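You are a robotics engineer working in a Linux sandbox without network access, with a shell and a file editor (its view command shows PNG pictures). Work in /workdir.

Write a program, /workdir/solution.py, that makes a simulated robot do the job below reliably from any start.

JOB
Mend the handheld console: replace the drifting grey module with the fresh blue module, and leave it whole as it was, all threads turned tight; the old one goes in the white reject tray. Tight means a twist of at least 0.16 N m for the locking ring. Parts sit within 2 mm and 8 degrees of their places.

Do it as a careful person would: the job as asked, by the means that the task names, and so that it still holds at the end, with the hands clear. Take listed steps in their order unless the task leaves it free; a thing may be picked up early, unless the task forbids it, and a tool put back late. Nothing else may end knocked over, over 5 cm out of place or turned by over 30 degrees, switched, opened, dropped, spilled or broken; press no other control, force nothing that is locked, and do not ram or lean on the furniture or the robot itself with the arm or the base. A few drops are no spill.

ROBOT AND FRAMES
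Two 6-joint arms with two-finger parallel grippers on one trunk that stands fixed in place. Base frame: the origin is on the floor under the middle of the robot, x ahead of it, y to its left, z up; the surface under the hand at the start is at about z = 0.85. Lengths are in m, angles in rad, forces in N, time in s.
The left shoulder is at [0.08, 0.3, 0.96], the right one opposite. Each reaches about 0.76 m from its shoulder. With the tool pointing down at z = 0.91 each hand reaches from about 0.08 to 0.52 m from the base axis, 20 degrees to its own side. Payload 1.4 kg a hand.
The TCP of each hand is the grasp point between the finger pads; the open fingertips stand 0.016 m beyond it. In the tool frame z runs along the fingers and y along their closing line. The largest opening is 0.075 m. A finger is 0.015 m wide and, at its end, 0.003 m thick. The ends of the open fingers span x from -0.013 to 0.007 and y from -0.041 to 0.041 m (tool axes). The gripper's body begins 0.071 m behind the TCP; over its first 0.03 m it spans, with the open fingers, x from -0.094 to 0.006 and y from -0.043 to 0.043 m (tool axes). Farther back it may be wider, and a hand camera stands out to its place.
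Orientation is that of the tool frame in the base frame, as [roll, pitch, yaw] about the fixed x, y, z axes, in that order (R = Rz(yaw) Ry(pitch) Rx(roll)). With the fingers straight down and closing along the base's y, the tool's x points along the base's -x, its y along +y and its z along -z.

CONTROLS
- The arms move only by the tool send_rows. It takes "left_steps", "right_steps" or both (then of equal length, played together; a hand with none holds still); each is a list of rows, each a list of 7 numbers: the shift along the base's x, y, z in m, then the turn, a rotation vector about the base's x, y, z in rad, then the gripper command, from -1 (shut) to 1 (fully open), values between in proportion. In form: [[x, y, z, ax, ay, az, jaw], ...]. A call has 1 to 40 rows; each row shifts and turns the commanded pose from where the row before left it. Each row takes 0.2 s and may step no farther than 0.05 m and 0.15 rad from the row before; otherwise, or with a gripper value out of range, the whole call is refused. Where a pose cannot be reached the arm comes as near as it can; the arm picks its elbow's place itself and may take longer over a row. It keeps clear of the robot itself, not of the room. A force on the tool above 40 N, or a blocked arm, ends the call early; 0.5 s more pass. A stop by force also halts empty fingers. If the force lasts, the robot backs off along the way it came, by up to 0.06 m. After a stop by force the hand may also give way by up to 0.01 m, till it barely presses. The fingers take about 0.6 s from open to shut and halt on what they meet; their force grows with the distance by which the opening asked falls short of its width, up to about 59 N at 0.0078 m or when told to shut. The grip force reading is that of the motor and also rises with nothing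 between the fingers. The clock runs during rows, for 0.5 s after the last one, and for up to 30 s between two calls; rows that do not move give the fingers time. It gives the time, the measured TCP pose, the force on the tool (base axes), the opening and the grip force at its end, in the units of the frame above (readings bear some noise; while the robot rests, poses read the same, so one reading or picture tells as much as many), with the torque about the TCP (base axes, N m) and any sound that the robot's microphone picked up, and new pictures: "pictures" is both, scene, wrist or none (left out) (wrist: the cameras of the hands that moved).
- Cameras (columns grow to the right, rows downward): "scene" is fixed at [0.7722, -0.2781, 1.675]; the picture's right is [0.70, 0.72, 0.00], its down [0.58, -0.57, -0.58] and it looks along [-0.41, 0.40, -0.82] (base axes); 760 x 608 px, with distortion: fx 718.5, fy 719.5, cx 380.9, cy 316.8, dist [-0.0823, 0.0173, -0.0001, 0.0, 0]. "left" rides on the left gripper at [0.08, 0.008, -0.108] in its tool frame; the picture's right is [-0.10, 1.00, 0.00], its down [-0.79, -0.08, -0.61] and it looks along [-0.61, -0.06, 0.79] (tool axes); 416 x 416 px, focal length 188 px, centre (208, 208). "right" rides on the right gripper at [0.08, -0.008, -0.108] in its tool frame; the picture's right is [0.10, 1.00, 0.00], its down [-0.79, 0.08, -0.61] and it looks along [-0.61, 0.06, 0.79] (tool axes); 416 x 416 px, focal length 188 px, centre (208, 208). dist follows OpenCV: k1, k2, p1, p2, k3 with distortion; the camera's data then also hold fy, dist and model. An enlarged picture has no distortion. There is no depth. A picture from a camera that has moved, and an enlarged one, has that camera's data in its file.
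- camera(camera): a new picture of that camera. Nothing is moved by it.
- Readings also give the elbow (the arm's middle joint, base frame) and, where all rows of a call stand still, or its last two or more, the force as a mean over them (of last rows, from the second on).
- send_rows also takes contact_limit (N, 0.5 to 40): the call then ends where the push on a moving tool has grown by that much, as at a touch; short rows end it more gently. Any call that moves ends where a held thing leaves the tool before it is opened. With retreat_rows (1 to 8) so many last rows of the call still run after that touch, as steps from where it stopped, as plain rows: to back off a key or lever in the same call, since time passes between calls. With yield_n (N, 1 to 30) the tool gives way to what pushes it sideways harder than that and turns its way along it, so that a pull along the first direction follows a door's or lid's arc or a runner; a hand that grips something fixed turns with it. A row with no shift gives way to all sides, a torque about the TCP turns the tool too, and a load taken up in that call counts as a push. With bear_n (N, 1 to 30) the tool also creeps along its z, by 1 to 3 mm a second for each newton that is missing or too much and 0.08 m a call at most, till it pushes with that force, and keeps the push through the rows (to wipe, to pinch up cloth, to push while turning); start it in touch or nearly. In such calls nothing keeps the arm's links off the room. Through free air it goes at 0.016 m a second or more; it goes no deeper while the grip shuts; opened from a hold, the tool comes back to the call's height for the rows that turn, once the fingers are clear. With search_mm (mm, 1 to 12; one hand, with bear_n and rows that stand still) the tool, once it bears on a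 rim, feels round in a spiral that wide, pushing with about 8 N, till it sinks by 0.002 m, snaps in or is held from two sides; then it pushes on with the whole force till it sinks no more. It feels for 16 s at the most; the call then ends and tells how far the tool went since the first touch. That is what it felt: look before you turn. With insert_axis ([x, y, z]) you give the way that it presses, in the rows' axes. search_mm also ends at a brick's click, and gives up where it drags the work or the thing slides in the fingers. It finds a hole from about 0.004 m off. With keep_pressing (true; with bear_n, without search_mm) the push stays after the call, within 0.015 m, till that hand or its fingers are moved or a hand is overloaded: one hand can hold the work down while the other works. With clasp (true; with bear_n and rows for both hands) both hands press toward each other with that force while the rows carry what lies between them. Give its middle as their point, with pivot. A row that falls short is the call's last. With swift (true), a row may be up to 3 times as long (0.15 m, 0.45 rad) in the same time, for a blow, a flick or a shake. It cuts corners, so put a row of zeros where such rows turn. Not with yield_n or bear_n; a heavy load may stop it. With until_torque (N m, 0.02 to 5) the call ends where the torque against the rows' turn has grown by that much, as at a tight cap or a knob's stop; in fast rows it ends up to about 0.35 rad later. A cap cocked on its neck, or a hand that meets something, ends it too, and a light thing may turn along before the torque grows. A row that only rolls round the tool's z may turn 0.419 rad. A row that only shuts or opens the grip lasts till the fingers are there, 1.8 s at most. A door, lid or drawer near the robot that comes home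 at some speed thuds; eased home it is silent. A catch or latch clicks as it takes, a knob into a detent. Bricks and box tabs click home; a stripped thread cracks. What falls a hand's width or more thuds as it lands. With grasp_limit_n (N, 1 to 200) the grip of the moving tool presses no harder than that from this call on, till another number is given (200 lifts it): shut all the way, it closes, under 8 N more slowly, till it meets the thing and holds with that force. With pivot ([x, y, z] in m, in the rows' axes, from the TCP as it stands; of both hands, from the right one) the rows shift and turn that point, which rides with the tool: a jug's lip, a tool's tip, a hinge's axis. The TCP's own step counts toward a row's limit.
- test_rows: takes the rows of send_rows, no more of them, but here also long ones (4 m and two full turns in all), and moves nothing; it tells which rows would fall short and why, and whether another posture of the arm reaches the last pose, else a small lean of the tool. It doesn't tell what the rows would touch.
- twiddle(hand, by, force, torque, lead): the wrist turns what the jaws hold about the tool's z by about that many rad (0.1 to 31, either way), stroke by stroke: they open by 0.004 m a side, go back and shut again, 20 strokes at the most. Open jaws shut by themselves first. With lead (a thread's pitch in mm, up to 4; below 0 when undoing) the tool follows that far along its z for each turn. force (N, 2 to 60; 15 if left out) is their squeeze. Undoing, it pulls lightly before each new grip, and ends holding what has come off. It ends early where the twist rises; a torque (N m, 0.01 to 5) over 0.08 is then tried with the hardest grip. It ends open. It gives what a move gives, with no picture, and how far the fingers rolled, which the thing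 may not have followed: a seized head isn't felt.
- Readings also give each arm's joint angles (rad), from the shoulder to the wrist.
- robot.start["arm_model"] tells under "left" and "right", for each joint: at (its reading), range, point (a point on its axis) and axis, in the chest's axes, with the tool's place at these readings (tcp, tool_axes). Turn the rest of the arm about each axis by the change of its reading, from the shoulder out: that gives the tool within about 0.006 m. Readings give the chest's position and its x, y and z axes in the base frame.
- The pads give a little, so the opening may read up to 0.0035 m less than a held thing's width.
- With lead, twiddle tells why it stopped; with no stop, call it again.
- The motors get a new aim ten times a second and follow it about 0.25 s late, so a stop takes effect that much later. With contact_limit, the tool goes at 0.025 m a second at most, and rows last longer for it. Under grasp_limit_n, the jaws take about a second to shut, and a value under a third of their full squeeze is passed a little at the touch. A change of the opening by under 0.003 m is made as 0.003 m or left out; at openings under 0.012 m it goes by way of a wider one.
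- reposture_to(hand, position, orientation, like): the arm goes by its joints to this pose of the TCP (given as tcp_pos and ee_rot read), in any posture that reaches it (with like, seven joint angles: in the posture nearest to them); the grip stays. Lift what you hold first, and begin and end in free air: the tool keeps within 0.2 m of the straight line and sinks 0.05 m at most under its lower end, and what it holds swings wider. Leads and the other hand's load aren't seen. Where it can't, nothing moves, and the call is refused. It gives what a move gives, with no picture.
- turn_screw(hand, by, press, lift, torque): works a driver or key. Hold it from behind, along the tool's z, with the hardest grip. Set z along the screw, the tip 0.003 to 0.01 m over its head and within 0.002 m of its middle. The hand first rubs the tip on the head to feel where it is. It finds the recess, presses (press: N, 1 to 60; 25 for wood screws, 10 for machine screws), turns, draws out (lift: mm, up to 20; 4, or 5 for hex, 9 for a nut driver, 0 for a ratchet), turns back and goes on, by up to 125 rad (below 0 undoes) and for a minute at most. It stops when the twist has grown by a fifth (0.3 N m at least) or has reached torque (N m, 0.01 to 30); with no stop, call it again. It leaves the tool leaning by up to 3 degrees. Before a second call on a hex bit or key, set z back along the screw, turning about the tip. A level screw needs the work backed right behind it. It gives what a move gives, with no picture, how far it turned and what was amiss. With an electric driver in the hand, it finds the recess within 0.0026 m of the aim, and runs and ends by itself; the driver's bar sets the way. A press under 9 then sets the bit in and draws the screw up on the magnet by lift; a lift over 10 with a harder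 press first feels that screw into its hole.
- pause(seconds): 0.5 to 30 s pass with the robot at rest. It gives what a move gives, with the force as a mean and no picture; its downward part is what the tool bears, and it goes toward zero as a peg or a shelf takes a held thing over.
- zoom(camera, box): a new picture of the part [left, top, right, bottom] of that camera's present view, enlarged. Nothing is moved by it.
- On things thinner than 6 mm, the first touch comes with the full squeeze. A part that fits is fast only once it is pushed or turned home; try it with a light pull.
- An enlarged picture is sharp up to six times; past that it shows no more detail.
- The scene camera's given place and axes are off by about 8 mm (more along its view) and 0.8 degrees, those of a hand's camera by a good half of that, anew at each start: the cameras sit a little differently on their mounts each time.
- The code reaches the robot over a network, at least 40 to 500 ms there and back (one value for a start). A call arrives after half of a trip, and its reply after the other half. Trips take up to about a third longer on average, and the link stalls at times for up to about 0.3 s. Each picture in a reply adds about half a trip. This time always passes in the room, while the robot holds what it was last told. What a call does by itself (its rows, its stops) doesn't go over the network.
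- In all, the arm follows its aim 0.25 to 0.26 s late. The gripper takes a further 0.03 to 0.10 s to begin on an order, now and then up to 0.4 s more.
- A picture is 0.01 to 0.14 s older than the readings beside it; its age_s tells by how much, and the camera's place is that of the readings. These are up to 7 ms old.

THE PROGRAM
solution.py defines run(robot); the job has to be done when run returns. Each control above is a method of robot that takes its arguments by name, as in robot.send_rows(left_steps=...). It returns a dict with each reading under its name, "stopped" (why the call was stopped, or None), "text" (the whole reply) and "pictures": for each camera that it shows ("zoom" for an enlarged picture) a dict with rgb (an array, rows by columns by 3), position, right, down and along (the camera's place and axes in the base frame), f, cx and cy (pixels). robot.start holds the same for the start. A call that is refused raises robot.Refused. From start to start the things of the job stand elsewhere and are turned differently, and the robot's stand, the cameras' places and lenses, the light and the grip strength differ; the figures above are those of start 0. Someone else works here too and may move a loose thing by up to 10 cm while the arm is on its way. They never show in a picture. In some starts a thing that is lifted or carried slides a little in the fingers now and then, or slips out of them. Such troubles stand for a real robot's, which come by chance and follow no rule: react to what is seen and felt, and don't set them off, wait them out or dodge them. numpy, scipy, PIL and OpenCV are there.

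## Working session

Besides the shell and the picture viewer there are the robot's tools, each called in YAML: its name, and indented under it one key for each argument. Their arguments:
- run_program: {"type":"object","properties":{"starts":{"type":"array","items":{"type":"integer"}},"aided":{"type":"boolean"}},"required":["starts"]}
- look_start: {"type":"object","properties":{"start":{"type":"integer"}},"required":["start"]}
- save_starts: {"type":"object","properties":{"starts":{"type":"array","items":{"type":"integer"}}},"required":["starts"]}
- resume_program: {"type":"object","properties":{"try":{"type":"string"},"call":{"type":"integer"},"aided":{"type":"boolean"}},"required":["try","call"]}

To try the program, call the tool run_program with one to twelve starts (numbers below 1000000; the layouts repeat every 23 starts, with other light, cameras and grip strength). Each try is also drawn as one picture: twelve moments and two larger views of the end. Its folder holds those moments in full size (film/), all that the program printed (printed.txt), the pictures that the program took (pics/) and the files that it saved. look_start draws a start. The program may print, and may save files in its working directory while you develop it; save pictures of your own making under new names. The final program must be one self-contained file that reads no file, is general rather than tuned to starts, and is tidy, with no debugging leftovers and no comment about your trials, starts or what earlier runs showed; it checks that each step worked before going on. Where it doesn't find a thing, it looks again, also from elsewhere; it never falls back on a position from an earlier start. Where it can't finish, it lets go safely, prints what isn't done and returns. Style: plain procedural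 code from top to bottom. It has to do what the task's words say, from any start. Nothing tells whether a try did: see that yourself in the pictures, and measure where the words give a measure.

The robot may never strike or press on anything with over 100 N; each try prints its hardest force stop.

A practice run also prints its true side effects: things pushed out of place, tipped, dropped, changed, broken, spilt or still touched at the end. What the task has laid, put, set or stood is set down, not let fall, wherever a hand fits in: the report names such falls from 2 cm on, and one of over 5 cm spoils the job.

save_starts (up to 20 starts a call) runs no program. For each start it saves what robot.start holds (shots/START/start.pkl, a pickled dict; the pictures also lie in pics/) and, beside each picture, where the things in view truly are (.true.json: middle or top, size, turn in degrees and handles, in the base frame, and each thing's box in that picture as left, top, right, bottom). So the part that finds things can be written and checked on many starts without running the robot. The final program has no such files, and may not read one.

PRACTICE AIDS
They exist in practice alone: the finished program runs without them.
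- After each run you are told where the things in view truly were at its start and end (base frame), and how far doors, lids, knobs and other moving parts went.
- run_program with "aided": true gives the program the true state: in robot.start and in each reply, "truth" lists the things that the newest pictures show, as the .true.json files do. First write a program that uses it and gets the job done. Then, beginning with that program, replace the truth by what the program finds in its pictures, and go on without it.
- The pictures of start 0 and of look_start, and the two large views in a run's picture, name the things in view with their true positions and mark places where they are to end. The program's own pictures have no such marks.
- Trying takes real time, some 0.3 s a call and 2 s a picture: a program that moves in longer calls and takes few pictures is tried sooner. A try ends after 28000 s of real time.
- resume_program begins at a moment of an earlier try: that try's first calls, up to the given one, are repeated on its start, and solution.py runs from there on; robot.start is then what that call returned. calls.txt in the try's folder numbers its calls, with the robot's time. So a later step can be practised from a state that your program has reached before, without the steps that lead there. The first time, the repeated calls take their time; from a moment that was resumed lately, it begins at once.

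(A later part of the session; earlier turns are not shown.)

```bash
cd /workdir; cat dev/src/30_fit.py dev/src/50_look.py
```

```text
# ---------------------------------------------------------------- fitting shapes to pictures

def hollows(image, focal):
    """By how much each pixel lies below its surroundings on every side."""
    image, half = cv2.GaussianBlur(image, (0, 0), focal / 150), int(focal / 12)
    bars = [cv2.line(np.zeros((2 * half + 1,) * 2, np.uint8), (half - x, half - y), (half + x, half + y), 1)
            for x, y in np.round(circle(half, count=16)[:8]).astype(int).tolist()]
    return np.min([cv2.morphologyEx(image, cv2.MORPH_CLOSE, bar) for bar in bars], axis=0) - image


def colour_map(picture, colour):
    """How much each pixel looks like the colour: about 1 for yes and 0 for no."""
    if colour not in picture:
        red, green, blue = np.moveaxis(picture["smooth"], 2, 0)
        total = red + green + blue + 40
        if colour == "orange":
            value = (red - blue) / total * 3.2 - 0.25
        elif colour == "gold":
            value = (np.minimum(red, 1.3 * green) - blue) / total * 3.0 - 0.2
        elif colour == "green":
            value = (green - np.maximum(red, 0.8 * blue)) / total * 5.0
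        elif colour == "blue":
            value = (blue - np.maximum(red, 0.8 * green)) / total * 4.0
        elif colour == "white":
            value = np.minimum(blue, red) / 170
        elif colour == "rubber":
            value = np.clip(np.minimum(2 - (np.maximum(green, blue) - red) / total * 20, 4 - total / 130), 0, 1)
        elif colour == "spot":
            value = np.maximum(1.8 * hollows(np.log(red + 10), picture["f"]),
                               0.7 * hollows(-np.log(red + 10), picture["f"]))
        else:
            value = np.zeros_like(red)
        picture[colour] = np.clip(value, -0.1, 1.2)
    return picture[colour]


def project(picture, points):
    local = apply(inv(picture["pose"]), points)
    return local[..., :2] / np.maximum(local[..., 2:], 0.01) * picture["f"] + picture["centre"]


def rays(picture, pixels):
    """Directions through pixels, scaled to unit depth."""
    flat = (np.asarray(pixels) - picture["centre"]) / picture["f"]
    return np.concatenate([flat, np.ones_like(flat[..., :1])], -1) @ picture["pose"][:3, :3].T


def on_level(picture, pixel, z):
    ray = rays(picture, pixel)
    return picture["pose"][:3, 3] + ray * (z - picture["pose"][2, 3]) / min(ray[2], -1e-3)


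def first_hit(picture, pixels, scene):
    """For each pixel, the number of the nearest solid (-1 for none) and its depth."""
    origin, directions = picture["pose"][:3, 3], rays(picture, pixels)
    which, depth = np.full(len(pixels), -1), np.full(len(pixels), np.inf)
    for number, piece in enumerate(scene):
        rate = directions @ piece["planes"][:, :3].T + 1e-12
        reach = -(piece["planes"][:, :3] @ origin + piece["planes"][:, 3]) / rate
        enter, leave = np.where(rate < 0, reach, 0).max(1), np.where(rate > 0, reach, np.inf).min(1)
        hit = (enter < leave) & (enter > 0) & (enter < depth)
        which[hit], depth[hit] = number, enter[hit]
    return which, depth


def outline_samples(picture, piece):
    """Evenly spaced places on a solid's outline: the two corners, the share between them, pixel and normal."""
    corners = project(picture, piece["points"])
    first = cv2.convexHull(corners.astype(np.float32), returnPoints=False)[:, 0]
    second = np.roll(first, -1)
    sides = corners[second] - corners[first]
    lengths = norm(sides, axis=1) + 1e-9
    ends = np.r_[0, np.cumsum(lengths)]
    at = np.arange(2.0, ends[-1], max(4.0, ends[-1] / 400))
    side = np.searchsorted(ends, at, "right") - 1
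    share = (at - ends[side]) / lengths[side]
    pixels = corners[first[side]] + sides[side] * share[:, None]
    normals = sides[side][:, ::-1] * [1, -1] / lengths[side, None]
    depth = np.maximum(apply(inv(picture["pose"]), piece["points"])[:, 2], 0.01)
    near, far = depth[first[side]], depth[second[side]]
    share = share * near / (share * near + (1 - share) * far)
    inside = ((pixels > 3) & (pixels < np.array(picture["smooth"].shape[1::-1]) - 3)).all(1)
    inside &= np.minimum(near, far) > 0.01
    return first[side][inside], second[side][inside], share[inside], pixels[inside], normals[inside]


def sample(image, pixels):
    return map_coordinates(image, [pixels[..., 1] - 0.5, pixels[..., 0] - 0.5], order=1, mode="nearest")


def nearest_edge(picture, pixels, normals, inner, outer, reach):
    """Along each normal, the offset and the strength of the best step from colour inner to colour outer."""
    offsets = np.arange(-np.ceil(reach) - 3, np.ceil(reach) + 3.1, 0.5)
    along = normals[:, ::-1] * [-1, 1]
    grid = (pixels[:, None, None] + offsets[:, None, None] * normals[:, None, None]
            + np.array([-1.5, 0, 1.5])[:, None] * along[:, None, None])
    rgb = np.stack([sample(picture["smooth"][..., c], grid).mean(2) for c in range(3)], -1)
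    if inner in HUES or outer in HUES:
        profile = sample(colour_map(picture, inner) - colour_map(picture, outer), grid).mean(2)
        step = profile[:, 3:-7] - profile[:, 7:-3]
    else:
        step = norm(rgb[:, 3:-7] - rgb[:, 7:-3], axis=2) / (rgb[:, 5:-5].mean(2) + 40)
    peak = (step[:, 1:-1] >= step[:, :-2]) & (step[:, 1:-1] > step[:, 2:])
    worth = peak * np.clip(step[:, 1:-1], 0, 0.4) * np.exp(-0.7 * (offsets[6:-6] / reach) ** 2)
    rows, best = np.arange(len(pixels)), worth.argmax(1)
    window = rgb[rows[:, None], best[:, None] + np.arange(1, 12)]
    change = window[:, 0] - window[:, -1]
    share = np.einsum("nkc,nc->nk", window - window[:, -1:], change) / ((change ** 2).sum(1)[:, None] + 1e-6)
    offset = offsets[best + 6] + np.clip(0.5 * np.clip(share, 0, 1).sum(1) - 2.75, -1.5, 1.5)
    strength = np.where(worth.max(1) > 0, step[rows, best + 1], 0)
    if (inner, outer) == ("dark", "plain"):   # even a faint edge counts, but only with black rubber inside it
        strength *= 2 * sample(colour_map(picture, "rubber"), pixels + (offset[:, None] - 3) * normals)
    return offset, strength


def visible_outlines(picture, pose, shape, others):
    """The outlines of the shape's solids that the camera sees, grouped by the colours on their two sides. Each
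    row of a group holds: solid, two corners, the share between them, pixel (2) and normal (2)."""
    scene = placed(pose, shape) + list(others)
    colours = np.array([piece["colour"] for piece in scene] + ["plain"])
    groups = []
    for number, piece in enumerate(scene[:len(shape)]):
        if piece["colour"] == "mask":
            continue
        first, second, share, pixels, normals = outline_samples(picture, piece)
        points = piece["points"][first] * (1 - share[:, None]) + piece["points"][second] * share[:, None]
        depth = apply(inv(picture["pose"]), points)[:, 2]
        front, _ = first_hit(picture, pixels - normals, scene)
        behind, behind_depth = first_hit(picture, pixels + 1.5 * normals, scene)
        seen = (front == number) & (behind_depth > depth - 0.5 * MM - 4 * depth / picture["f"])
        rows = np.c_[np.full(len(first), number), first, second, share, pixels, normals]
        for outer in sorted(set(colours[behind[seen]]) - {piece["colour"], "mask"}):
            if piece["colour"] != "metal" or outer in HUES:
                groups.append((piece["colour"], outer, rows[seen & (colours[behind] == outer)]))
    return groups


def find_edges(picture, pose, shape, others, reach):
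    """The rows of the visible outlines, with the pixel of the edge found and how far it can be trusted."""
    found = [np.zeros((0, 9))]
    for inner, outer, rows in visible_outlines(picture, pose, shape, others):
        offset, strength = nearest_edge(picture, rows[:, 4:6], rows[:, 6:8], inner, outer, reach)
        rows[:, 4:6] += offset[:, None] * rows[:, 6:8]
        found.append(np.c_[rows, np.clip((strength - 0.04) / 0.1, 0, 1)])
    return np.vstack(found)


def edge_points(shape, edges):
    start = np.cumsum([0] + [len(piece["points"]) for piece in shape])[edges[:, 0].astype(int)]
    points = np.vstack([piece["points"] for piece in shape])
    return (points[start + edges[:, 1].astype(int)] * (1 - edges[:, 3:4])
            + points[start + edges[:, 2].astype(int)] * edges[:, 3:4])


def fit(pictures, shape, guess, spread, others=(), reach=4 * MM, prior=None):
    """Refine a pose, known to within spread (three shifts, three turns), until the shape's outlines lie on the
    pictures' edges. Gives the pose, the share of the outline that matches and the information matrix."""
    pose, prior = guess, guess if prior is None else prior
    stiffness = np.diag(1 / np.asarray(spread, float) ** 2)
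    scales = [p["f"] / norm(guess[:3, 3] - p["pose"][:3, 3]) for p in pictures]
    for stage in (1, 0.7, 0.45, 0.25, 0.12, 0, 0):
        widths = [max(stage * reach * scale, 2.0) for scale in scales]
        edges = [find_edges(p, pose, shape, others, width) for p, width in zip(pictures, widths)]
        if sum(map(len, edges)) < 12:
            return guess, 0.0, np.zeros((6, 6))
        for strictness in (0.7, 0.5, 0.35):
            information, pull, matches = np.zeros((6, 6)), np.zeros(6), []
            for picture, rows, width in zip(pictures, edges, widths):
                points = apply(pose, edge_points(shape, rows))
                local = apply(inv(picture["pose"]), points)
                normals = rows[:, 6:8]
                miss = ((rows[:, 4:6] - project(picture, points)) * normals).sum(1)
                slope = np.c_[normals, -(local[:, :2] * normals).sum(1) / local[:, 2]] * picture["f"] / local[:, 2:]
                slope = slope @ picture["pose"][:3, :3].T
                slope = np.c_[slope, np.cross(points - pose[:3, 3], slope)]
                soft = max(strictness * width, 1.0)
                weight = rows[:, 8] / (1 + (miss / soft) ** 2) ** 2 / (2 * soft) ** 2
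                information += (slope.T * weight) @ slope
                pull += slope.T @ (weight * miss)
                matches.append((rows[:, 8] > 0.3) & (np.abs(miss) < 1.5))
            pose = nudge(pose, np.linalg.solve(information + stiffness, pull + stiffness @ gap(pose, prior)))
    matches = np.concatenate(matches)
    return pose, matches.sum() / max(len(matches), 40), information


def edge_map(picture, inner, outer, octant):
    """How much each pixel looks like an edge from colour inner to colour outer that faces the given way."""
    key = (inner, outer, octant) if inner in HUES or outer in HUES else ("any", octant % 8)
    if key not in picture:
        x, y = np.cos(octant * np.pi / 8), np.sin(octant * np.pi / 8)
        image = picture["smooth"] if key[0] == "any" else colour_map(picture, outer) - colour_map(picture, inner)
        slope_x, slope_y = (cv2.Sobel(image, cv2.CV_32F, i, 1 - i) / 4 for i in (1, 0))
        across, along = x * slope_x + y * slope_y, x * slope_y - y * slope_x
        if key[0] == "any":
            step = (norm(across, axis=2) - norm(along, axis=2)) / (image.mean(2) + 40)
        else:
            step = across - np.abs(along)
        value = step / (np.abs(step) + 0.15) * (step > 0.02)
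        picture[key] = cv2.GaussianBlur(value.astype(np.float32), (0, 0), 0.7)
    return picture[key]


def slide(picture, pose, shape, others, span):
    """Shift a pose across the picture, by up to span, to where its outlines match best. Gives score and pose."""
    origin = project(picture, pose[:3, 3])
    pad = int(span * picture["f"] / norm(pose[:3, 3] - picture["pose"][:3, 3])) + 1
    height, width = picture["smooth"].shape[:2]
    total, count = np.zeros((2 * pad + 1, 2 * pad + 1), np.float32), 8
    for inner, outer, rows in visible_outlines(picture, pose, shape, others):
        octants = np.round(np.arctan2(rows[:, 7], rows[:, 6]) * 8 / np.pi).astype(int) % 16
        for (x, y), octant in zip(rows[:, 4:6].astype(int), octants):
            left, right, top, low = max(x - pad, 0), min(x + pad + 1, width), max(y - pad, 0), min(y + pad + 1, height)
            total[top - y + pad:low - y + pad, left - x + pad:right - x + pad] += edge_map(
                picture, inner, outer, octant)[top:low, left:right]
        count += len(rows)
    row, column = np.unravel_index(total.argmax(), total.shape)
    place = on_level(picture, origin + [column - pad, row - pad], pose[2, 3])
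    return total.max() / count, frame(place, pose[:3, :3])


def recognise(picture, shape, guesses, spread, others=(), span=15 * MM):
    """The best fit of a shape from several rough poses. Gives the pose and the share of outline that matches."""
    size = np.ptp(np.vstack([piece["points"] for piece in shape if piece["colour"] != "mask"]), axis=0).max()
    ratio = min(1.0, 64 * norm(guesses[0][:3, 3] - picture["pose"][:3, 3]) / (min(size, 0.06) * picture["f"]))
    small = {"smooth": cv2.resize(picture["smooth"], None, fx=ratio, fy=ratio, interpolation=cv2.INTER_AREA),
             "pose": picture["pose"], "f": picture["f"] * ratio, "centre": picture["centre"] * ratio}
    ranked = sorted((slide(small, guess, shape, others, span) for guess in guesses), key=lambda x: -x[0])
    fits = []
    for _, pose in ranked[:4 + len(ranked) // 60]:
        pose = slide(small, pose, shape, others, size / 8)[1]
        fits.append(fit([picture], shape, pose, spread, others, reach=min(size / 12, 5 * MM))[:2])
    return max(fits, key=lambda x: x[1])


# ---------------------------------------------------------------- looking

TABLE = 0.85
BOARD = TABLE + 0.014
CLEAR = TABLE + 0.08
GRIP_TOP = frame([-12 * MM, 0, 20 * MM])
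LOOKOUTS = [(0.40, 0.08), (0.42, 0.30), (0.52, 0.12), (0.40, -0.12), (0.52, -0.10), (0.52, 0.36), (0.40, -0.32),
            (0.32, 0.16), (0.32, -0.05)]
CALIBRATION_VIEWS = [(0, 20, 0), (-50, 28, -50), (0, 38, 0), (45, 30, 45), (0, 28, -50), (0, 28, 50),
                     (-25, 42, -40), (-30, 34, 40), (25, 42, 40), (60, 40, 45)]

places = {}     # the pose at which each thing was last seen; the console's is that of its socket
spots = {}      # where each part may be laid aside, the best pose first
seated = set()  # the parts that are on the console
lost = set()    # the parts that have to be searched for
fallen = set()  # the parts that may have tipped over or landed on the console
snags = []      # solids where the fingers met something unknown


def as_picture(shot, pose):
    rgb, centre = shot["rgb"], np.array([shot["cx"], shot["cy"]])
    if "dist" in shot:
        lens = [np.array([[shot["f"], 0, shot["cx"]], [0, fy, shot["cy"]], [0, 0, 1]])
                for fy in (shot["fy"], shot["f"])]
        rgb = cv2.undistort(rgb, lens[0], np.array(shot["dist"], float), None, lens[1])
    smooth = cv2.GaussianBlur(rgb.astype(np.float32), (0, 0), 0.7)
    return {"smooth": smooth, "pose": pose, "f": shot["f"], "centre": centre}


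def overview():
    shot = arms["left"]["robot"].camera(camera="scene")["pictures"]["scene"]
    return as_picture(shot, camera_pose(shot))


def wide_view(arm):
    return as_picture(arm["robot"].camera(camera=arm["name"])["pictures"][arm["name"]], tool(arm) @ arm["mount"])


def close_up(arm, point, size):
    """An enlarged picture from the hand's camera that spans size about this point."""
    view = dict(arm["lens"], pose=tool(arm) @ arm["mount"])
    depth = max(apply(inv(view["pose"]), point)[2], 0.05)
    half = int(np.clip(size * view["f"] / depth / 2, view["size"] / 12 + 1, view["size"] / 2))
    x, y = map(int, np.clip(project(view, point), half, view["size"] - half))
    reply = arm["robot"].zoom(camera=arm["name"], box=[x - half, y - half, x + half, y + half])
    return as_picture(reply["pictures"]["zoom"], view["pose"])


def fingers(arm):
    """The solids with which the hand hides things from its camera."""
    one = placed(frame([0, arm["width"] / 2, 0]), FINGER)
    return placed(tool(arm), one + placed(np.diag([1.0, -1, 1, 1]), one))


def patches(picture, mask, z):
    """The middle, the two sides and the outline in the picture of each patch of a mask, taken to lie at height z."""
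    mask = cv2.morphologyEx(mask.astype(np.uint8), cv2.MORPH_CLOSE, np.ones((3, 3)))
    found = []
    for contour in cv2.findContours(mask, cv2.RETR_EXTERNAL, cv2.CHAIN_APPROX_SIMPLE)[0]:
        pixels = cv2.convexHull(contour)[:, 0]
        if len(pixels) > 2 and rays(picture, pixels)[:, 2].max() < -0.1:
            outline = np.float32([on_level(picture, pixel + 0.5, z)[:2] / MM for pixel in pixels])
            middle, sides, _ = cv2.minAreaRect(outline)
            found.append((np.r_[np.array(middle) * MM, z], np.sort(sides) * MM, pixels))
    return found


def travel(arm, goal, height=CLEAR, **options):
    """Go up to a height, over to the goal and down to it."""
    goals = [raised(arm, joints, height - tool(arm, joints)[2, 3]) for joints in (arm["joints"], reach(arm, goal))
             if tool(arm, joints)[2, 3] < height - 0.003]
    steer(arm, goals + [reach(arm, goal)], 0.025, **options)
    settle(arm)


def other(arm):
    return arms["right" if arm["name"] == "left" else "left"]


def rest(arm):
    """Take the hand out of the way, to its own side."""
    if arm["presses"]:
        arm["presses"] = False
        play(arm, ramp(arm["aim"], arm["touch"], 8))
        move(arm, above(tool(arm), 0.02), pace=0.005)
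    pose = hand_at(np.array([0.36, 0.32 * arm["side"], 0.96]), hand_turn(0, 20 * DEG))
    if norm(gap(tool(arm), pose)[:3]) > 0.02:
        travel(arm, pose)


def make_room(arm, point):
    """Send the other hand away if it is near this point."""
    if arm["side"] * (point[1] - pads(other(arm))[1]) < (0.16 if other(arm)["presses"] else 0.25):
        rest(other(arm))


def survey(arm, point):
    """A wide picture of the table about this point."""
    point = np.array(point[:2])
    make_room(arm, point)
    out = point - [0.08, 0.3 * arm["side"]]
    for back, lean in ((0.03, 22), (0.05, 26), (0.08, 30), (0.12, 34), (0.2, 40)):
        turn = hand_turn(np.arctan2(out[1], out[0]) / 2, lean * DEG)
        pose = hand_at(np.r_[point - back * out / norm(out), 0.985], turn)
        if joints_for(arm, pose, bend=0.9) is not None:
            travel(arm, pose, opening=None if arm["holds"] else WIDEST)
            break
    return wide_view(arm)


def surveys(first=()):
    """Wide pictures of one part of the table after another, each with the arm that took it."""
    for point in [*first, *LOOKOUTS]:
        arm = arms["left" if point[1] > 0 else "right"]
        yield arm, survey(arm, point)


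# ---------------------------------------------------------------- finding the console and calibrating on it

def grips_in(picture):
    """The console's pose from its two orange grips, or None."""
    grips = [middle for middle, sides, _ in patches(picture, colour_map(picture, "orange") > 0.5, BOARD + 0.015)
             if 0.035 < sides[0] < 0.1 and 0.08 < sides[1] < 0.14]
    pairs = [(abs(norm(a - b) - 0.182), a, b) for a in grips for b in grips if a[1] > b[1]]
    if not pairs or min(pairs, key=lambda pair: pair[0])[0] > 0.03:
        return None
    _, left, right = min(pairs, key=lambda pair: pair[0])
    turn = UP * np.arctan2(right[0] - left[0], left[1] - right[1])
    return frame([*(left + right)[:2] / 2, BOARD], turn) @ frame([0.012, 0.091, 0])


def solve_calibration(arm, mount, views, guess):
    """Find the joints' offsets, the camera's mount and the grip's pose that explain the views best. Gives that
    pose and by how far the worst view misses it."""
    doubt = np.r_[0.003, 0.015, 0.015, 0.05, 0.04, 0.06, [0.004] * 3, [0.006] * 3, 0.1, 0.1, 0.5]
    noise = np.array([0.0005, 0.0005, 0.0005, 0.005, 0.005, 0.003])

    def grip(unknowns):
        return nudge(guess, np.r_[unknowns[12:14], 0, 0, 0, unknowns[14]])

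    def misses(unknowns):
        seen = [forward(arm, joints + unknowns[:6])[0] @ nudge(mount, unknowns[6:12]) @ pose for joints, pose in views]
        return np.array([gap(grip(unknowns) @ GRIP_TOP, pose @ GRIP_TOP) for pose in seen])

    best = least_squares(lambda x: np.r_[(misses(x) / noise).ravel(), x / doubt], np.zeros(15), x_scale=doubt).x
    arm["offsets"], arm["mount"] = best[:6], nudge(mount, best[6:12])
    return grip(best), norm(misses(best)[:, :3], axis=1).max()


def rough_poses(arm, picture, grip):
    """The poses that a grip may have, going by its orange patch, for each amount by which the wrist may sag."""
    poses = [grip]
    for sag in (0, -0.035, 0.035, -0.07, 0.07, -0.105, 0.105):
        error = tool(arm, arm["joints"] + [0, 0, 0, sag, 0, 0]) @ inv(tool(arm))
        view = dict(picture, pose=error @ picture["pose"])
        found = [spot for spot, sides, _ in patches(view, colour_map(picture, "orange") > 0.5, BOARD + 0.013)
                 if sides[0] > 0.03 and sides[1] < 0.16]
        spot = min(found, key=lambda spot: norm(spot - grip[:3, 3]), default=(grip @ GRIP_TOP)[:3, 3])
        poses += [inv(error) @ frame([*spot[:2], BOARD], UP * (yaw_of(grip) + turn * DEG)) @ frame([0.012, 0, 0])
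                  for turn in range(-9, 10, 3)]
    return poses


def calibrate(arm, shape, grip):
    """Look at one grip of the console from several sides. Gives its pose as this arm then has it."""
    views, miss = [], 0
    for yaw, lean, toward in np.array(CALIBRATION_VIEWS) * DEG:
        spot = (grip @ GRIP_TOP)[:3, 3]
        pose = hand_at(spot + UP * 0.06, hand_turn(yaw, lean, toward))
        if len(views) == 6 or joints_for(arm, pose, bend=0.95) is None:
            continue
        move(arm, pose, opening=WIDEST)
        picture = close_up(arm, spot, 0.15 if views else 0.23)
        seen, quality = recognise(picture, shape, rough_poses(arm, picture, grip), [0.01] * 3 + [0.05] * 3, fingers(arm))
        if quality > 0.7:
            views.append((arm["joints"], inv(picture["pose"]) @ seen))
            grip, miss = solve_calibration(arm, arm["rated mount"], views, grip)
    if len(views) < 3 or miss > 0.003:
        raise Trouble("the console was not seen well enough")
    return grip


def find_console():
    left, right = arms["left"], arms["right"]
    for arm in (left, right):
        arm.update(offsets=np.zeros(6), shift=np.eye(4), mount=arm["rated mount"])
        rest(arm)
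    hint = grips_in(overview())
    poses = (grips_in(picture) for _, picture in surveys([] if hint is None else [hint[:3, 3] - [0, 0.07, 0]]))
    console = next((pose for pose in poses if pose is not None), hint)
    if console is None:
        raise Trouble("the console was not found")
    rest(right)
    console = calibrate(left, LEFT_GRIP, console)
    rest(left)
    right["shift"] = console @ RIGHT_STICK @ inv(calibrate(right, RIGHT_GRIP, console @ RIGHT_STICK))
    if norm(apply(right["shift"], pads(right)) - pads(right)) > 0.02:
        raise Trouble("the two hands do not agree on where the console is")
    places["console"] = console


def console_shape():
    if COVER in seated:
        return LEFT_GRIP if CAP in seated else SCREEN + SHAPES[COVER]
    return SOCKET + next((SHAPES[name] for name in (RING, OLD, NEW) if name in seated), [])


def look_at_console(arm):
    """See where the console is now, by the grip on this arm's side."""
    shape, end = (console_shape(), np.eye(4)) if arm["name"] == "left" else (RIGHT_GRIP, RIGHT_STICK)
    guess = places["console"] @ end
    hidden = fingers(arm) + (placed(carried(arm), SHAPES[arm["holds"]], "mask") if arm["holds"] else [])
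    picture = close_up(arm, (guess @ GRIP_TOP)[:3, 3] - UP * 0.01, 0.14)
    spread = [0.003, 0.003, 0.001, 0.01, 0.01, 0.02]
    pose, quality, _ = fit([picture], shape, guess, spread, hidden, reach=3 * MM)
    if quality < 0.75:
        turned = [nudge(guess, np.r_[0, 0, 0, UP * turn * DEG]) for turn in range(-8, 9, 2)]
        pose, quality = recognise(picture, shape, turned, spread, hidden, 0.02)
    if quality < 0.65 and arm["name"] == "right":
        turned = [nudge(guess, np.r_[0, 0, 0, UP * turn * DEG]) for turn in range(-40, 41, 4)]
        pose, quality = recognise(wide_view(arm), shape, turned, spread, hidden, 0.12)
    if quality < 0.65:
        rest(arms["right"])
        raise Trouble("the console was not where it had been")
    if arm["name"] == "left":
        places["console"] = upright(pose)
    elif norm(gap(guess, pose)[:2]) > 0.006 or abs(gap(guess, pose)[5]) > 2 * DEG:
        places["console"] = upright(pose, BOARD) @ inv(end)


def hold_console(force=17):
    """Press the console onto the table with the right hand's shut fingers on its screen."""
    right = arms["right"]
    if right["presses"]:
        return
    turns = [hand_turn(-10 * DEG, lean * DEG, 65 * DEG) for lean in (25, 29, 33, 37, 41)]
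    spot = np.array([-12, -116, 9]) * MM
    hover = apply(places["console"], spot) + UP * 0.045
    turn = next((turn for turn in turns if joints_for(right, hand_at(hover, turn), bend=0.85) is not None), turns[-1])
    if not arms["left"]["holds"]:
        make_room(right, hover)
    travel(right, hand_at(hover, turn), opening=0)
    look_at_console(right)
    pose = hand_at(apply(places["console"], spot), turn)
    move(right, above(pose, 0.02))
    lead(right, above(pose, -0.002))
    right["touch"] = right["aim"]
    try:
        play(right, ramp(right["aim"], loaded(right, right["aim"], -min(force, right["force"]) * UP), 8))
    except Trouble:   # the soft arm counts as blocked when it gives too far
        right["force"] = max(right["force"] - 2.5, 16)
        raise
    right["presses"] = True
    if right["push"] < 10:
        raise Trouble("the console could not be held down")
```

```bash
cd /workdir; cat dev/overlay.py dev/full.py dev/z3.py dev/r1.py dev/lg.sh dev/ed.py; ls runs | tail -20
```

```text
# ======== development overlay ========
import pickle, os, time, sys
np.set_printoptions(precision=4, suppress=True, linewidth=200)
DEV = {"calls": 0, "n": 0, "truth": {}, "t0": time.time(), "clock": 0}
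LOGF = open("log.txt", "w"); CALLF = open("forces.txt", "w")
def log(*a):
    print("[%d %.0f]" % (DEV["calls"], DEV["clock"]), *a, file=LOGF, flush=True)
def pstr(T):
    return "(%.1f %.1f %.1f | %.1f %.1f %.1f)" % (*(T[:3, 3] * 1e3), *(Rotation.from_matrix(T[:3, :3]).as_euler("xyz", degrees=True)))
def gstr(g): return "(%.1f %.1f %.1f | %.1f %.1f %.1f)" % (*(g[:3] * 1e3), *(g[3:] / DEG))
def truth_str(*keys):
    return "; ".join("%s %s y%s t%s%s" % (n, [round(v*1e3) for v in t["centre"]], t["yaw"], t["tilt"], "" if c == DEV["calls"] else "(old)") for n, (c, t) in DEV["truth"].items() if any(k in n for k in keys))
class Spy:
    def __init__(self, robot): self.robot, self.start, self.Refused = robot, robot.start, robot.Refused
    def __getattr__(self, name):
        def call(**kw):
            DEV["calls"] += 1
            r = getattr(self.robot, name)(**kw)
            DEV["last"] = r; DEV["clock"] = r.get("clock", DEV["clock"])
            for t in r.get("truth", []) if r.get("pictures") else []:
                if "centre" in t and "tilt" in t: DEV["truth"][t["name"]] = (DEV["calls"], t)
            if name == "send_rows":
                print(DEV["calls"], "%.1f" % r["clock"], list(kw)[0][0], len(list(kw.values())[0]), *["%s F%s T%s w%.1f g%.0f" % (s[0], r[s + "_ft_force"], r[s + "_ft_torque"], 1e3 * r[s + "_gripper_width"], r[s + "_finger_force"]) for s in ("left", "right")], file=CALLF, flush=True)
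                extra = " | ".join(l for l in r["text"].split("\n") if not l.startswith(("clock", "left_", "right_", "chest", "left joints", "right joints", "stops so far")))
                if extra or r["stopped"]: log("   >>", r["stopped"], extra[:300])
            return r
        return call
def draw(pic, T, shape, others=()):
    im = np.ascontiguousarray(np.clip(pic["smooth"][:, :, ::-1], 0, 255).astype(np.uint8))
    e = find_edges(pic, T, shape, others, 2.0)
    if len(e):
        for a, row in zip(project(pic, apply(T, edge_points(shape, e))), e):
            ok = row[8] > 0.3 and abs((row[4:6] - a) @ row[6:8]) < 1.5
            cv2.circle(im, tuple(np.round(a * 16 - 8).astype(int).tolist()), 12, (0, 255, 0) if ok else (255, 0, 255), -1, cv2.LINE_AA, 4)
    return im
def shape_name(shape):
    for k, v in list(SHAPES.items()) + [(k, v) for k, v in globals().items() if isinstance(v, list) and k.isupper()]:
        if v is shape: return k.replace(" ", "")
    return "shape%d" % len(shape)
def note_fit(kind, pic, shape, T, q, others, guess):
    DEV["n"] += 1; os.makedirs("fits", exist_ok=True); nm = shape_name(shape)
    im = draw(pic, T, shape, others); cv2.putText(im, "%d c%d %s %.2f" % (DEV["n"], DEV["calls"], nm, q), (4, 16), 0, 0.55, (0, 255, 255), 1, cv2.LINE_AA)
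    cv2.imwrite("fits/%03d.jpg" % DEV["n"], im, [1, 88])
    pickle.dump(dict(pic={k: (pic[k].astype(np.float16) if k == "smooth" else pic[k]) for k in ("smooth", "pose", "f", "centre")}, shape=nm, T=T, q=q, others=others, guess=guess), open("fits/%03d.pkl" % DEV["n"], "wb")) if DEV.get("keep") else 0
    log("  %s#%d %s q=%.2f %s d%s" % (kind, DEV["n"], nm, q, pstr(T), gstr(gap(guess, T))))
_fit, _recognise = fit, recognise
def fit(pictures, shape, guess, spread, others=(), *a, **k):
    out = _fit(pictures, shape, guess, spread, others, *a, **k)
    if not DEV.get("inner"): note_fit("fit", pictures[-1], shape, out[0], out[1], others, guess)
    return out
def recognise(picture, shape, guesses, spread, others=(), *a, **k):
    DEV["inner"] = True
    out = _recognise(picture, shape, guesses, spread, others, *a, **k)
    DEV["inner"] = False
    note_fit("rec", picture, shape, out[0], out[1], others, guesses[0])
    return out
def traced(name, show=lambda *a, **k: ""):
    inner = globals()[name]
    def outer(*a, **k):
        try:
            out = inner(*a, **k)
        except Trouble as t:
            if not getattr(t, "logged", False): log("!! TROUBLE in", name, ":", t, "|", truth_all()); t.logged = True; DEV["troubles"].append("%s@%d" % (t, DEV["calls"]))
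            raise
        log(name, show(out, *a, **k))
        return out
    globals()[name] = outer
DEV["troubles"] = []
def truth_all(): return truth_str("cap", "cover", "ring", "module", "console")
def armstr(arm): return "%s pads %s w %.1f F %.1f" % (arm["name"][0], (pads(arm) * 1e3).round(1), arm["width"] * 1e3, arm["push"])
def heldstr(arm): return armstr(arm) + (" part " + pstr(carried(arm)) if arm["holds"] else "")
traced("move", lambda o, arm, *p, **k: armstr(arm) + " err " + gstr(gap(p[-1], tool(arm))))
traced("travel", lambda o, arm, p, *a, **k: armstr(arm) + " err " + gstr(gap(p, tool(arm))))
traced("calibrate", lambda o, arm, *a: "%s %s offs %s mount %s" % (arm["name"], pstr(o), arm["offsets"].round(3), gstr(gap(arm["rated mount"], arm["mount"]))))
traced("look_at_console", lambda o, arm: pstr(places["console"]) + " " + truth_str("console"))
traced("hold_console", lambda o, *a: armstr(arms["right"]))
traced("locate", lambda o, arm, name, *a: "%s %s %s | %s" % (name, True, pstr(places[name]) if name in places else "", truth_str(name.split()[-1])))
traced("note_place", lambda o, name, p: "%s %s | %s" % (name, pstr(p), truth_str(name.split()[-1])))
traced("see_in_hand", lambda o, arm: "%s %s hold %s | %s" % (o, heldstr(arm), pstr(frame(apply(inv(arm["load"]), PAD), inv(arm["load"])[:3, :3] @ np.diag([-1, 1, -1]))), truth_str(arm["holds"].split()[-1])))
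traced("take_hold", lambda o, arm, *a: armstr(arm))
traced("bare_spots", lambda o, *a: "%d %s" % (len(o), pstr(o[0])))
traced("set_down", lambda o, arm, p: pstr(p))
traced("pull", lambda o, arm, *a: "%s %s" % (o, armstr(arm)))
traced("new_grip", lambda o, arm, *a: armstr(arm))
traced("swing", lambda o, arm, f, a, *b: "%.0f twist %.2f F %.1f" % (a / DEG, arm["twist"], arm["push"]))
traced("slide_in", lambda o, arm: "h %.1f rel %s" % (height_over_seat(arm) * 1e3, pstr(inv(seat(arm["holds"])) @ carried(arm))))
traced("feel_for_stick", lambda o, arm: "h %.1f rel %s" % (height_over_seat(arm) * 1e3, pstr(inv(seat(arm["holds"])) @ carried(arm))))
traced("push_home", lambda o, arm: "%s h %.1f" % (o, height_over_seat(arm) * 1e3))
for _n in ("find_tray", "search", "move_over", "fetch", "unscrew", "find_console", "let_go", "recover", "rest"):
    traced(_n, lambda o, *a, **k: "%s %s" % ([x if isinstance(x, str) else x["name"] for x in a if isinstance(x, (str, dict))], o))
traced("carry", lambda o, arm, p: heldstr(arm) + " err " + gstr(gap(p, carried(arm))))
traced("grips_in", lambda o, p: None if o is None else pstr(o))
traced("tray_in", lambda o, p: "%s %s" % (o, truth_str("reject")))
traced("hints", lambda o, p, n: "%s %s" % (n, np.round(o, 3).tolist()))
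def keeping(name):
    inner = globals()[name]
    def outer(*a):
        pic = inner(*a); os.makedirs("wide", exist_ok=True)
        pickle.dump(dict(pic={k: (pic[k].astype(np.float16) if k == "smooth" else pic[k]) for k in ("smooth", "pose", "f", "centre")}, places=places, arm={k: v for k, v in a[0].items() if k != "robot"} if a else None,
                         truth=DEV["last"].get("truth")), open("wide/%03d.pkl" % DEV["calls"], "wb"))
        cv2.imwrite("wide/%03d.jpg" % DEV["calls"], np.clip(pic["smooth"][:, :, ::-1], 0, 255).astype(np.uint8), [1, 90])
        log(name)
        return pic
    globals()[name] = outer
keeping("wide_view"); keeping("overview")
STATE = ("places", "spots", "seated", "lost", "fallen")
def checkpoint(name):
    pickle.dump(dict(arms={n: {k: v for k, v in a.items() if k != "robot"} for n, a in arms.items()}, calls=DEV["calls"], world={k: globals()[k] for k in STATE}), open("cp_%s.pkl" % name, "wb"))
def restore(robot, run, name):
    d = pickle.load(open("/workdir/runs/%s/cp_%s.pkl" % (run, name), "rb"))
    for a in d["arms"].values(): a["robot"] = robot
    arms.update(d["arms"])
    for k, v in d["world"].items(): globals()[k].clear(); globals()[k].update(v)
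    DEV["calls"] = d["calls"]
def save_pic(name, pic):
    pickle.dump({k: pic[k] for k in ("smooth", "pose", "f", "centre")}, open(name + ".pkl", "wb"))
RESUME, STOP = None, 99
_persist, _run = persist, run
def persist(step, *a):
    if not any(s[1] is step for s in ALL_STEPS): return _persist(step, *a)
    n = next(i for i, s in enumerate(ALL_STEPS) if s[1:] == (step, *a))
    if n >= STOP: raise SystemExit
    DEV["step"] = n; checkpoint("%d" % n); log("==== STEP", n, ALL_STEPS[n][0], "|", truth_all())
    return _persist(step, *a)
ALL_STEPS = list(STEPS)
def run(robot):
    spy = Spy(robot)
    try:
        if RESUME:
            restore(spy, *RESUME)
            for _, *step in ALL_STEPS[int(RESUME[1]):]: persist(*step)
            for arm in arms.values(): persist(withdraw, arm)
        else:
            _run(spy)
    except SystemExit: pass
    except Exception:
        import traceback; tb = traceback.format_exc(); log(tb); print(tb[-900:])
    log("END", truth_all())
    print("clock %.0f calls %d cpu %.0f" % (DEV["clock"], DEV["calls"], time.process_time()), DEV["troubles"])

import random, warnings
warnings.simplefilter("ignore")
TRIES = 6
_lay_aside = lay_aside
def lay_aside(left):
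    if left["holds"] != CAP or DEV.get("toppled"): return _lay_aside(left)
    DEV["toppled"] = True
    RNG = random.Random(int(places["console"][0, 3] * 1e7))
    home = spots[CAP][0]
    for _ in range(500):
        a, r = RNG.uniform(0, 360), RNG.uniform(0.0, 0.04)
        xy = home[:2, 3] + r * np.array([np.cos(a * DEG), np.sin(a * DEG)])
        way = RNG.uniform(0, 360)
        pose = frame([*xy, TABLE + 0.003], euler(way, 28, -way))
        if min(norm(s[:2, 3] - xy) for s in spots[CAP]) < 0.008 and can_hold(left, inv(left["load"]), [pose], 0.6): break
    carry(left, above(pose, 0.012)); see_in_hand(left); lead(left, pose @ inv(left["load"]))
    let_go(left); wide_view(left)
    places[CAP] = home
    log("TOPPLED", truth_str("console thumb cap"))
DEV["keep"] = True
RESUME = ("054_start42", "10")
DEV["keep"] = True
#!/bin/bash
# lg.sh RUN FROM TO [pattern] [width]
awk -v a=$2 -v b=$3 '{n=substr($1,2)+0; if (n>=a && n<=b) print}' /workdir/runs/$1/log.txt | grep -vE " (let_go|rest|wide_view|overview|fetch|recover) " | grep -E "${4:-.}" | sed -e 's/console grip //g; s/console thumb //g; s/handheld //g; s/worn joystick module \[[^;]*;\?//g; s/new joystick module \[[^;]*;\?//g; s/new thumb cap \[[^;]*;\?//g; s/drifting //g; s/fresh //g;s/  */ /g' | cut -c1-${5:-200}
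def sub(p, *pairs):
    p='/workdir/dev/'+p if p.endswith('overlay.py') else '/workdir/dev/src/'+p
    s=open(p).read()
    for a,b in pairs:
        assert s.count(a)==1,(p,a,s.count(a))
        s=s.replace(a,b)
    open(p,'w').write(s)
def cut(p, start, end, new):
    p='/workdir/dev/src/'+p
    s=open(p).read(); a=s.index(start); b=s.index(end,a) if end else len(s)
    open(p,'w').write(s[:a]+new+s[b:])
054_start55
055_start42
056_start0
056_start4
056_start42
056_start7
057_start0
057_start4
057_start42
057_start7
058_start0
058_start4
058_start42
058_start7
059_start56
059_start57
059_start58
059_start59
059_start60
059_start61
```

```bash
cd /workdir; grep -n "STEP 8" runs/059_start59/log.txt | cut -c1-100; awk '/STEP 8/,/STEP 9/' runs/059_start59/log.txt | head -90 | cut -c1-220
```

```text
254:[202 428] ==== STEP 8 tighten the locking ring | fresh blue module [480, 161, 875] y-90.0 t0(old
[202 428] ==== STEP 8 tighten the locking ring | fresh blue module [480, 161, 875] y-90.0 t0(old); console grip cover [471, 477, 860] y-90.0 t0(old); console thumb cap [458, 370, 858] y-72.0 t64(old); handheld console [4
[202 428] hold_console r pads [474.5  42.6 870.2] w 0.0 F 17.4
[203 430] travel l pads [485.1 162.9 916.7] w 75.1 F -1.1 err (-1.3 1.0 -0.9 | 0.2 0.2 0.1)
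[204 430]   fit#45 shape9 q=0.86 (486.6 161.5 865.7 | 0.3 -0.8 0.5) d(0.1 -0.4 1.6 | 0.3 -0.8 -0.4)
[204 430] look_at_console (486.6 161.5 865.7 | 0.0 0.0 0.5) console grip cover [471, 477, 860] y-90.0 t0; console thumb cap [458, 370, 858] y-72.0 t64; handheld console [470, 71, 873] y-89.0 t0
[205 433] move l pads [486.4 162.1 880.4] w 64.0 F 0.3 err (-0.2 0.6 1.2 | -0.0 -0.1 0.2)
[206 435] take_hold l pads [486.1 162.  880.8] w 44.3 F 0.0
[209 440] swing 35 twist -0.10 F -0.4
[211 442] new_grip l pads [486.1 161.8 880.3] w 44.0 F -0.6
[212 444] swing 27 twist 0.12 F 0.2
[213 445] swing 19 twist 0.05 F 1.8
[214 446] swing 10 twist 0.06 F 1.1
[215 448] swing 2 twist 0.04 F 0.1
[216 449] swing -6 twist 0.08 F 0.4
[217 450] swing -14 twist 0.01 F -0.3
[218 452] swing -22 twist 0.09 F -0.2
[219 453] swing -31 twist 0.05 F 1.2
[220 454] swing -39 twist 0.08 F 2.0
[221 456] swing -47 twist 0.09 F -0.5
[222 457] swing -55 twist 0.09 F -0.1
[225 464] swing 35 twist -0.06 F 1.1
[227 467] new_grip l pads [486.7 162.9 879.9] w 44.0 F -0.1
[228 468] swing 27 twist 0.07 F -0.2
[229 469] swing 19 twist 0.03 F -0.4
[230 470] swing 10 twist 0.09 F -0.4
[231 472] swing 2 twist 0.06 F 0.3
[232 473] swing -6 twist 0.09 F 1.2
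[233 474] swing -14 twist 0.07 F -0.4
[234 476] swing -22 twist 0.04 F -0.3
[235 477] swing -31 twist 0.06 F -0.7
[236 478] swing -39 twist 0.06 F 0.0
[237 480] swing -47 twist 0.07 F 0.5
[238 481] swing -55 twist 0.06 F -0.2
[241 488] swing 35 twist -0.04 F -1.3
[243 491] new_grip l pads [485.2 160.7 881.8] w 42.9 F -0.2
[244 492] swing 27 twist 0.09 F -1.1
[245 494] swing 19 twist 0.05 F 1.4
[246 495] swing 10 twist 0.14 F 1.8
[247 496] swing 2 twist 0.06 F 0.6
[248 497] swing -6 twist 0.13 F 0.8
[249 499] swing -14 twist 0.10 F 3.6
[250 500] swing -22 twist 0.08 F 1.1
[251 501] swing -31 twist 0.13 F -1.1
[252 503] swing -39 twist 0.09 F 0.6
[253 504] swing -47 twist 0.06 F 0.3
[254 505] swing -55 twist 0.07 F 0.4
[257 512] swing 35 twist -0.06 F -0.7
[259 516] !! TROUBLE in new_grip : the fingers did not shut on the locking ring | fresh blue module [481, 161, 875] y-90.0 t0(old); console grip cover [471, 477, 860] y-90.0 t0(old); console thumb cap [458, 370, 858] y-7
[262 520] let_go ['left'] None
[263 524] travel l pads [360.8 318.2 963.4] w 55.6 F 1.9 err (0.7 -1.8 3.3 | 0.0 -0.4 -0.1)
[263 524] rest ['left'] None
[263 524] recover ['left'] None
[263 524] recover ['right'] None
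[265 528] move r pads [478.2  45.6 896.3] w 0.0 F 0.3 err (1.0 -0.6 1.3 | 0.1 -0.0 -0.1)
[266 534] travel r pads [ 359.9 -318.8  961.6] w 0.0 F 1.5 err (-0.1 1.3 1.6 | -0.2 -0.2 0.1)
[266 534] rest ['right'] None
[267 537] travel l pads [461.2 170.6 983.6] w 75.1 F 0.7 err (2.8 -0.7 -1.3 | -0.0 0.1 -0.0)
[268 537] wide_view
[268 537] hints locking ring [[0.492, -0.026, 0.86], [0.496, 0.16, 0.86]]
[269 537]   rec#46 lockingring q=0.23 (502.4 160.9 850.3 | 0.1 -0.1 -0.2) d(6.4 0.9 0.3 | 0.1 -0.1 -0.2)
[270 537]   rec#47 lockingring q=0.09 (479.3 -31.7 849.4 | 0.3 0.1 -0.3) d(-12.7 -5.7 -0.6 | 0.3 0.1 -0.3)
[271 537]   rec#48 lockingring q=0.84 (490.0 162.0 865.7 | -0.1 -0.1 45.6) d(-5.3 1.8 14.1 | -0.1 -0.1 45.6)
[272 537]   rec#49 lockingring q=0.87 (490.0 162.0 865.8 | -0.3 0.0 36.9) d(-11.6 4.4 14.3 | -0.3 -0.1 36.9)
[273 544] travel l pads [374.9  97.7 986.3] w 75.1 F 1.4 err (-0.4 0.7 1.3 | -0.3 -0.1 0.2)
[274 544] wide_view
[274 544] hints locking ring [[0.454, -0.032, 0.86], [0.492, -0.026, 0.86], [0.494, 0.162, 0.86]]
[275 544]   rec#50 lockingring q=0.28 (508.9 162.0 850.5 | 0.1 -0.3 0.0) d(14.9 0.0 0.5 | 0.1 -0.3 0.0)
[276 544]   rec#51 lockingring q=0.29 (531.9 -44.7 850.2 | -0.1 -0.0 -0.1) d(39.9 -18.7 0.2 | -0.1 -0.0 -0.1)
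[277 544]   rec#52 lockingring q=0.18 (460.7 -40.4 850.0 | 0.1 -0.0 -0.8) d(6.7 -8.4 0.0 | 0.1 -0.0 -0.8)
[278 544]   rec#53 lockingring q=0.54 (497.7 163.6 858.4 | -1.9 -4.3 37.8) d(4.8 1.7 6.9 | -0.4 -4.8 37.7)
[279 544]   rec#54 lockingring q=0.86 (488.7 161.8 866.1 | -0.2 -0.1 45.7) d(-21.4 -2.0 14.5 | -0.2 -0.2 45.7)
[280 551] travel l pads [388.2 298.9 985.2] w 75.1 F -3.6 err (-1.8 -1.1 0.2 | 0.1 0.1 -0.2)
[281 551] wide_view
[281 551] hints locking ring [[0.512, -0.024, 0.86], [0.496, 0.162, 0.86], [0.444, 0.47, 0.86], [0.482, 0.47, 0.86]]
[282 551]   rec#55 lockingring q=0.30 (504.2 157.6 850.8 | 0.3 -0.5 -0.1) d(8.2 -4.4 0.8 | 0.3 -0.5 -0.1)
[283 551]   rec#56 lockingring q=0.15 (528.5 -35.0 850.6 | -0.8 -0.1 -0.5) d(16.5 -11.0 0.6 | -0.8 -0.1 -0.5)
[284 551]   rec#57 lockingring q=0.26 (511.4 489.1 849.8 | -0.0 0.1 -0.5) d(29.4 19.1 -0.2 | -0.0 0.1 -0.5)
[285 551]   rec#58 lockingring q=0.19 (449.0 487.1 850.0 | 0.3 0.1 -1.3) d(5.0 17.1 0.0 | 0.3 0.1 -1.3)
[286 551]   rec#59 lockingring q=0.53 (502.6 155.9 853.0 | -5.5 -1.1 52.3) d(7.7 -6.9 1.5 | -4.6 -3.5 52.2)
[287 551]   rec#60 lockingring q=0.90 (489.5 166.0 864.5 | 0.4 -0.4 6.6) d(-20.0 20.0 13.0 | 0.4 -0.4 6.6)
[288 560] travel l pads [493.1 132.7 985.6] w 75.1 F 1.4 err (0.8 1.3 0.6 | 0.0 -0.0 0.3)
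[289 560] wide_view
[289 560] hints locking ring [[0.492, -0.022, 0.86], [0.498, 0.162, 0.86]]
[290 560]   rec#61 lockingring q=0.28 (500.6 160.2 849.7 | -0.2 -0.0 -2.4) d(2.6 -1.8 -0.3 | -0.2 -0.0 -2.4)
[291 560]   rec#62 lockingring q=0.05 (476.7 -28.7 849.6 | 0.1 0.1 -0.8) d(-15.3 -6.7 -0.4 | 0.1 0.1 -0.8)
[292 560]   rec#63 lockingring q=0.91 (490.0 162.3 866.2 | -0.3 0.1 26.5) d(-7.4 0.3 14.7 | -0.3 0.0 26.5)
[292 560] note_place locking ring (490.0 162.3 866.2 | -0.3 0.1 26.5) | locking ring [483, 163, 873] y56.0 t0
[292 560] search ['locking ring'] None
[293 564] travel l pads [489.9 161.1 917.4] w 75.1 F -0.5 err (-0.1 -1.3 -2.3 | 0.1 0.2 -0.2)
[294 564]   rec#64 lockingring q=0.84 (489.7 163.8 865.5 | -0.1 0.2 -2.8) d(-0.4 1.5 -0.8 | -0.1 0.2 -3.3)
```

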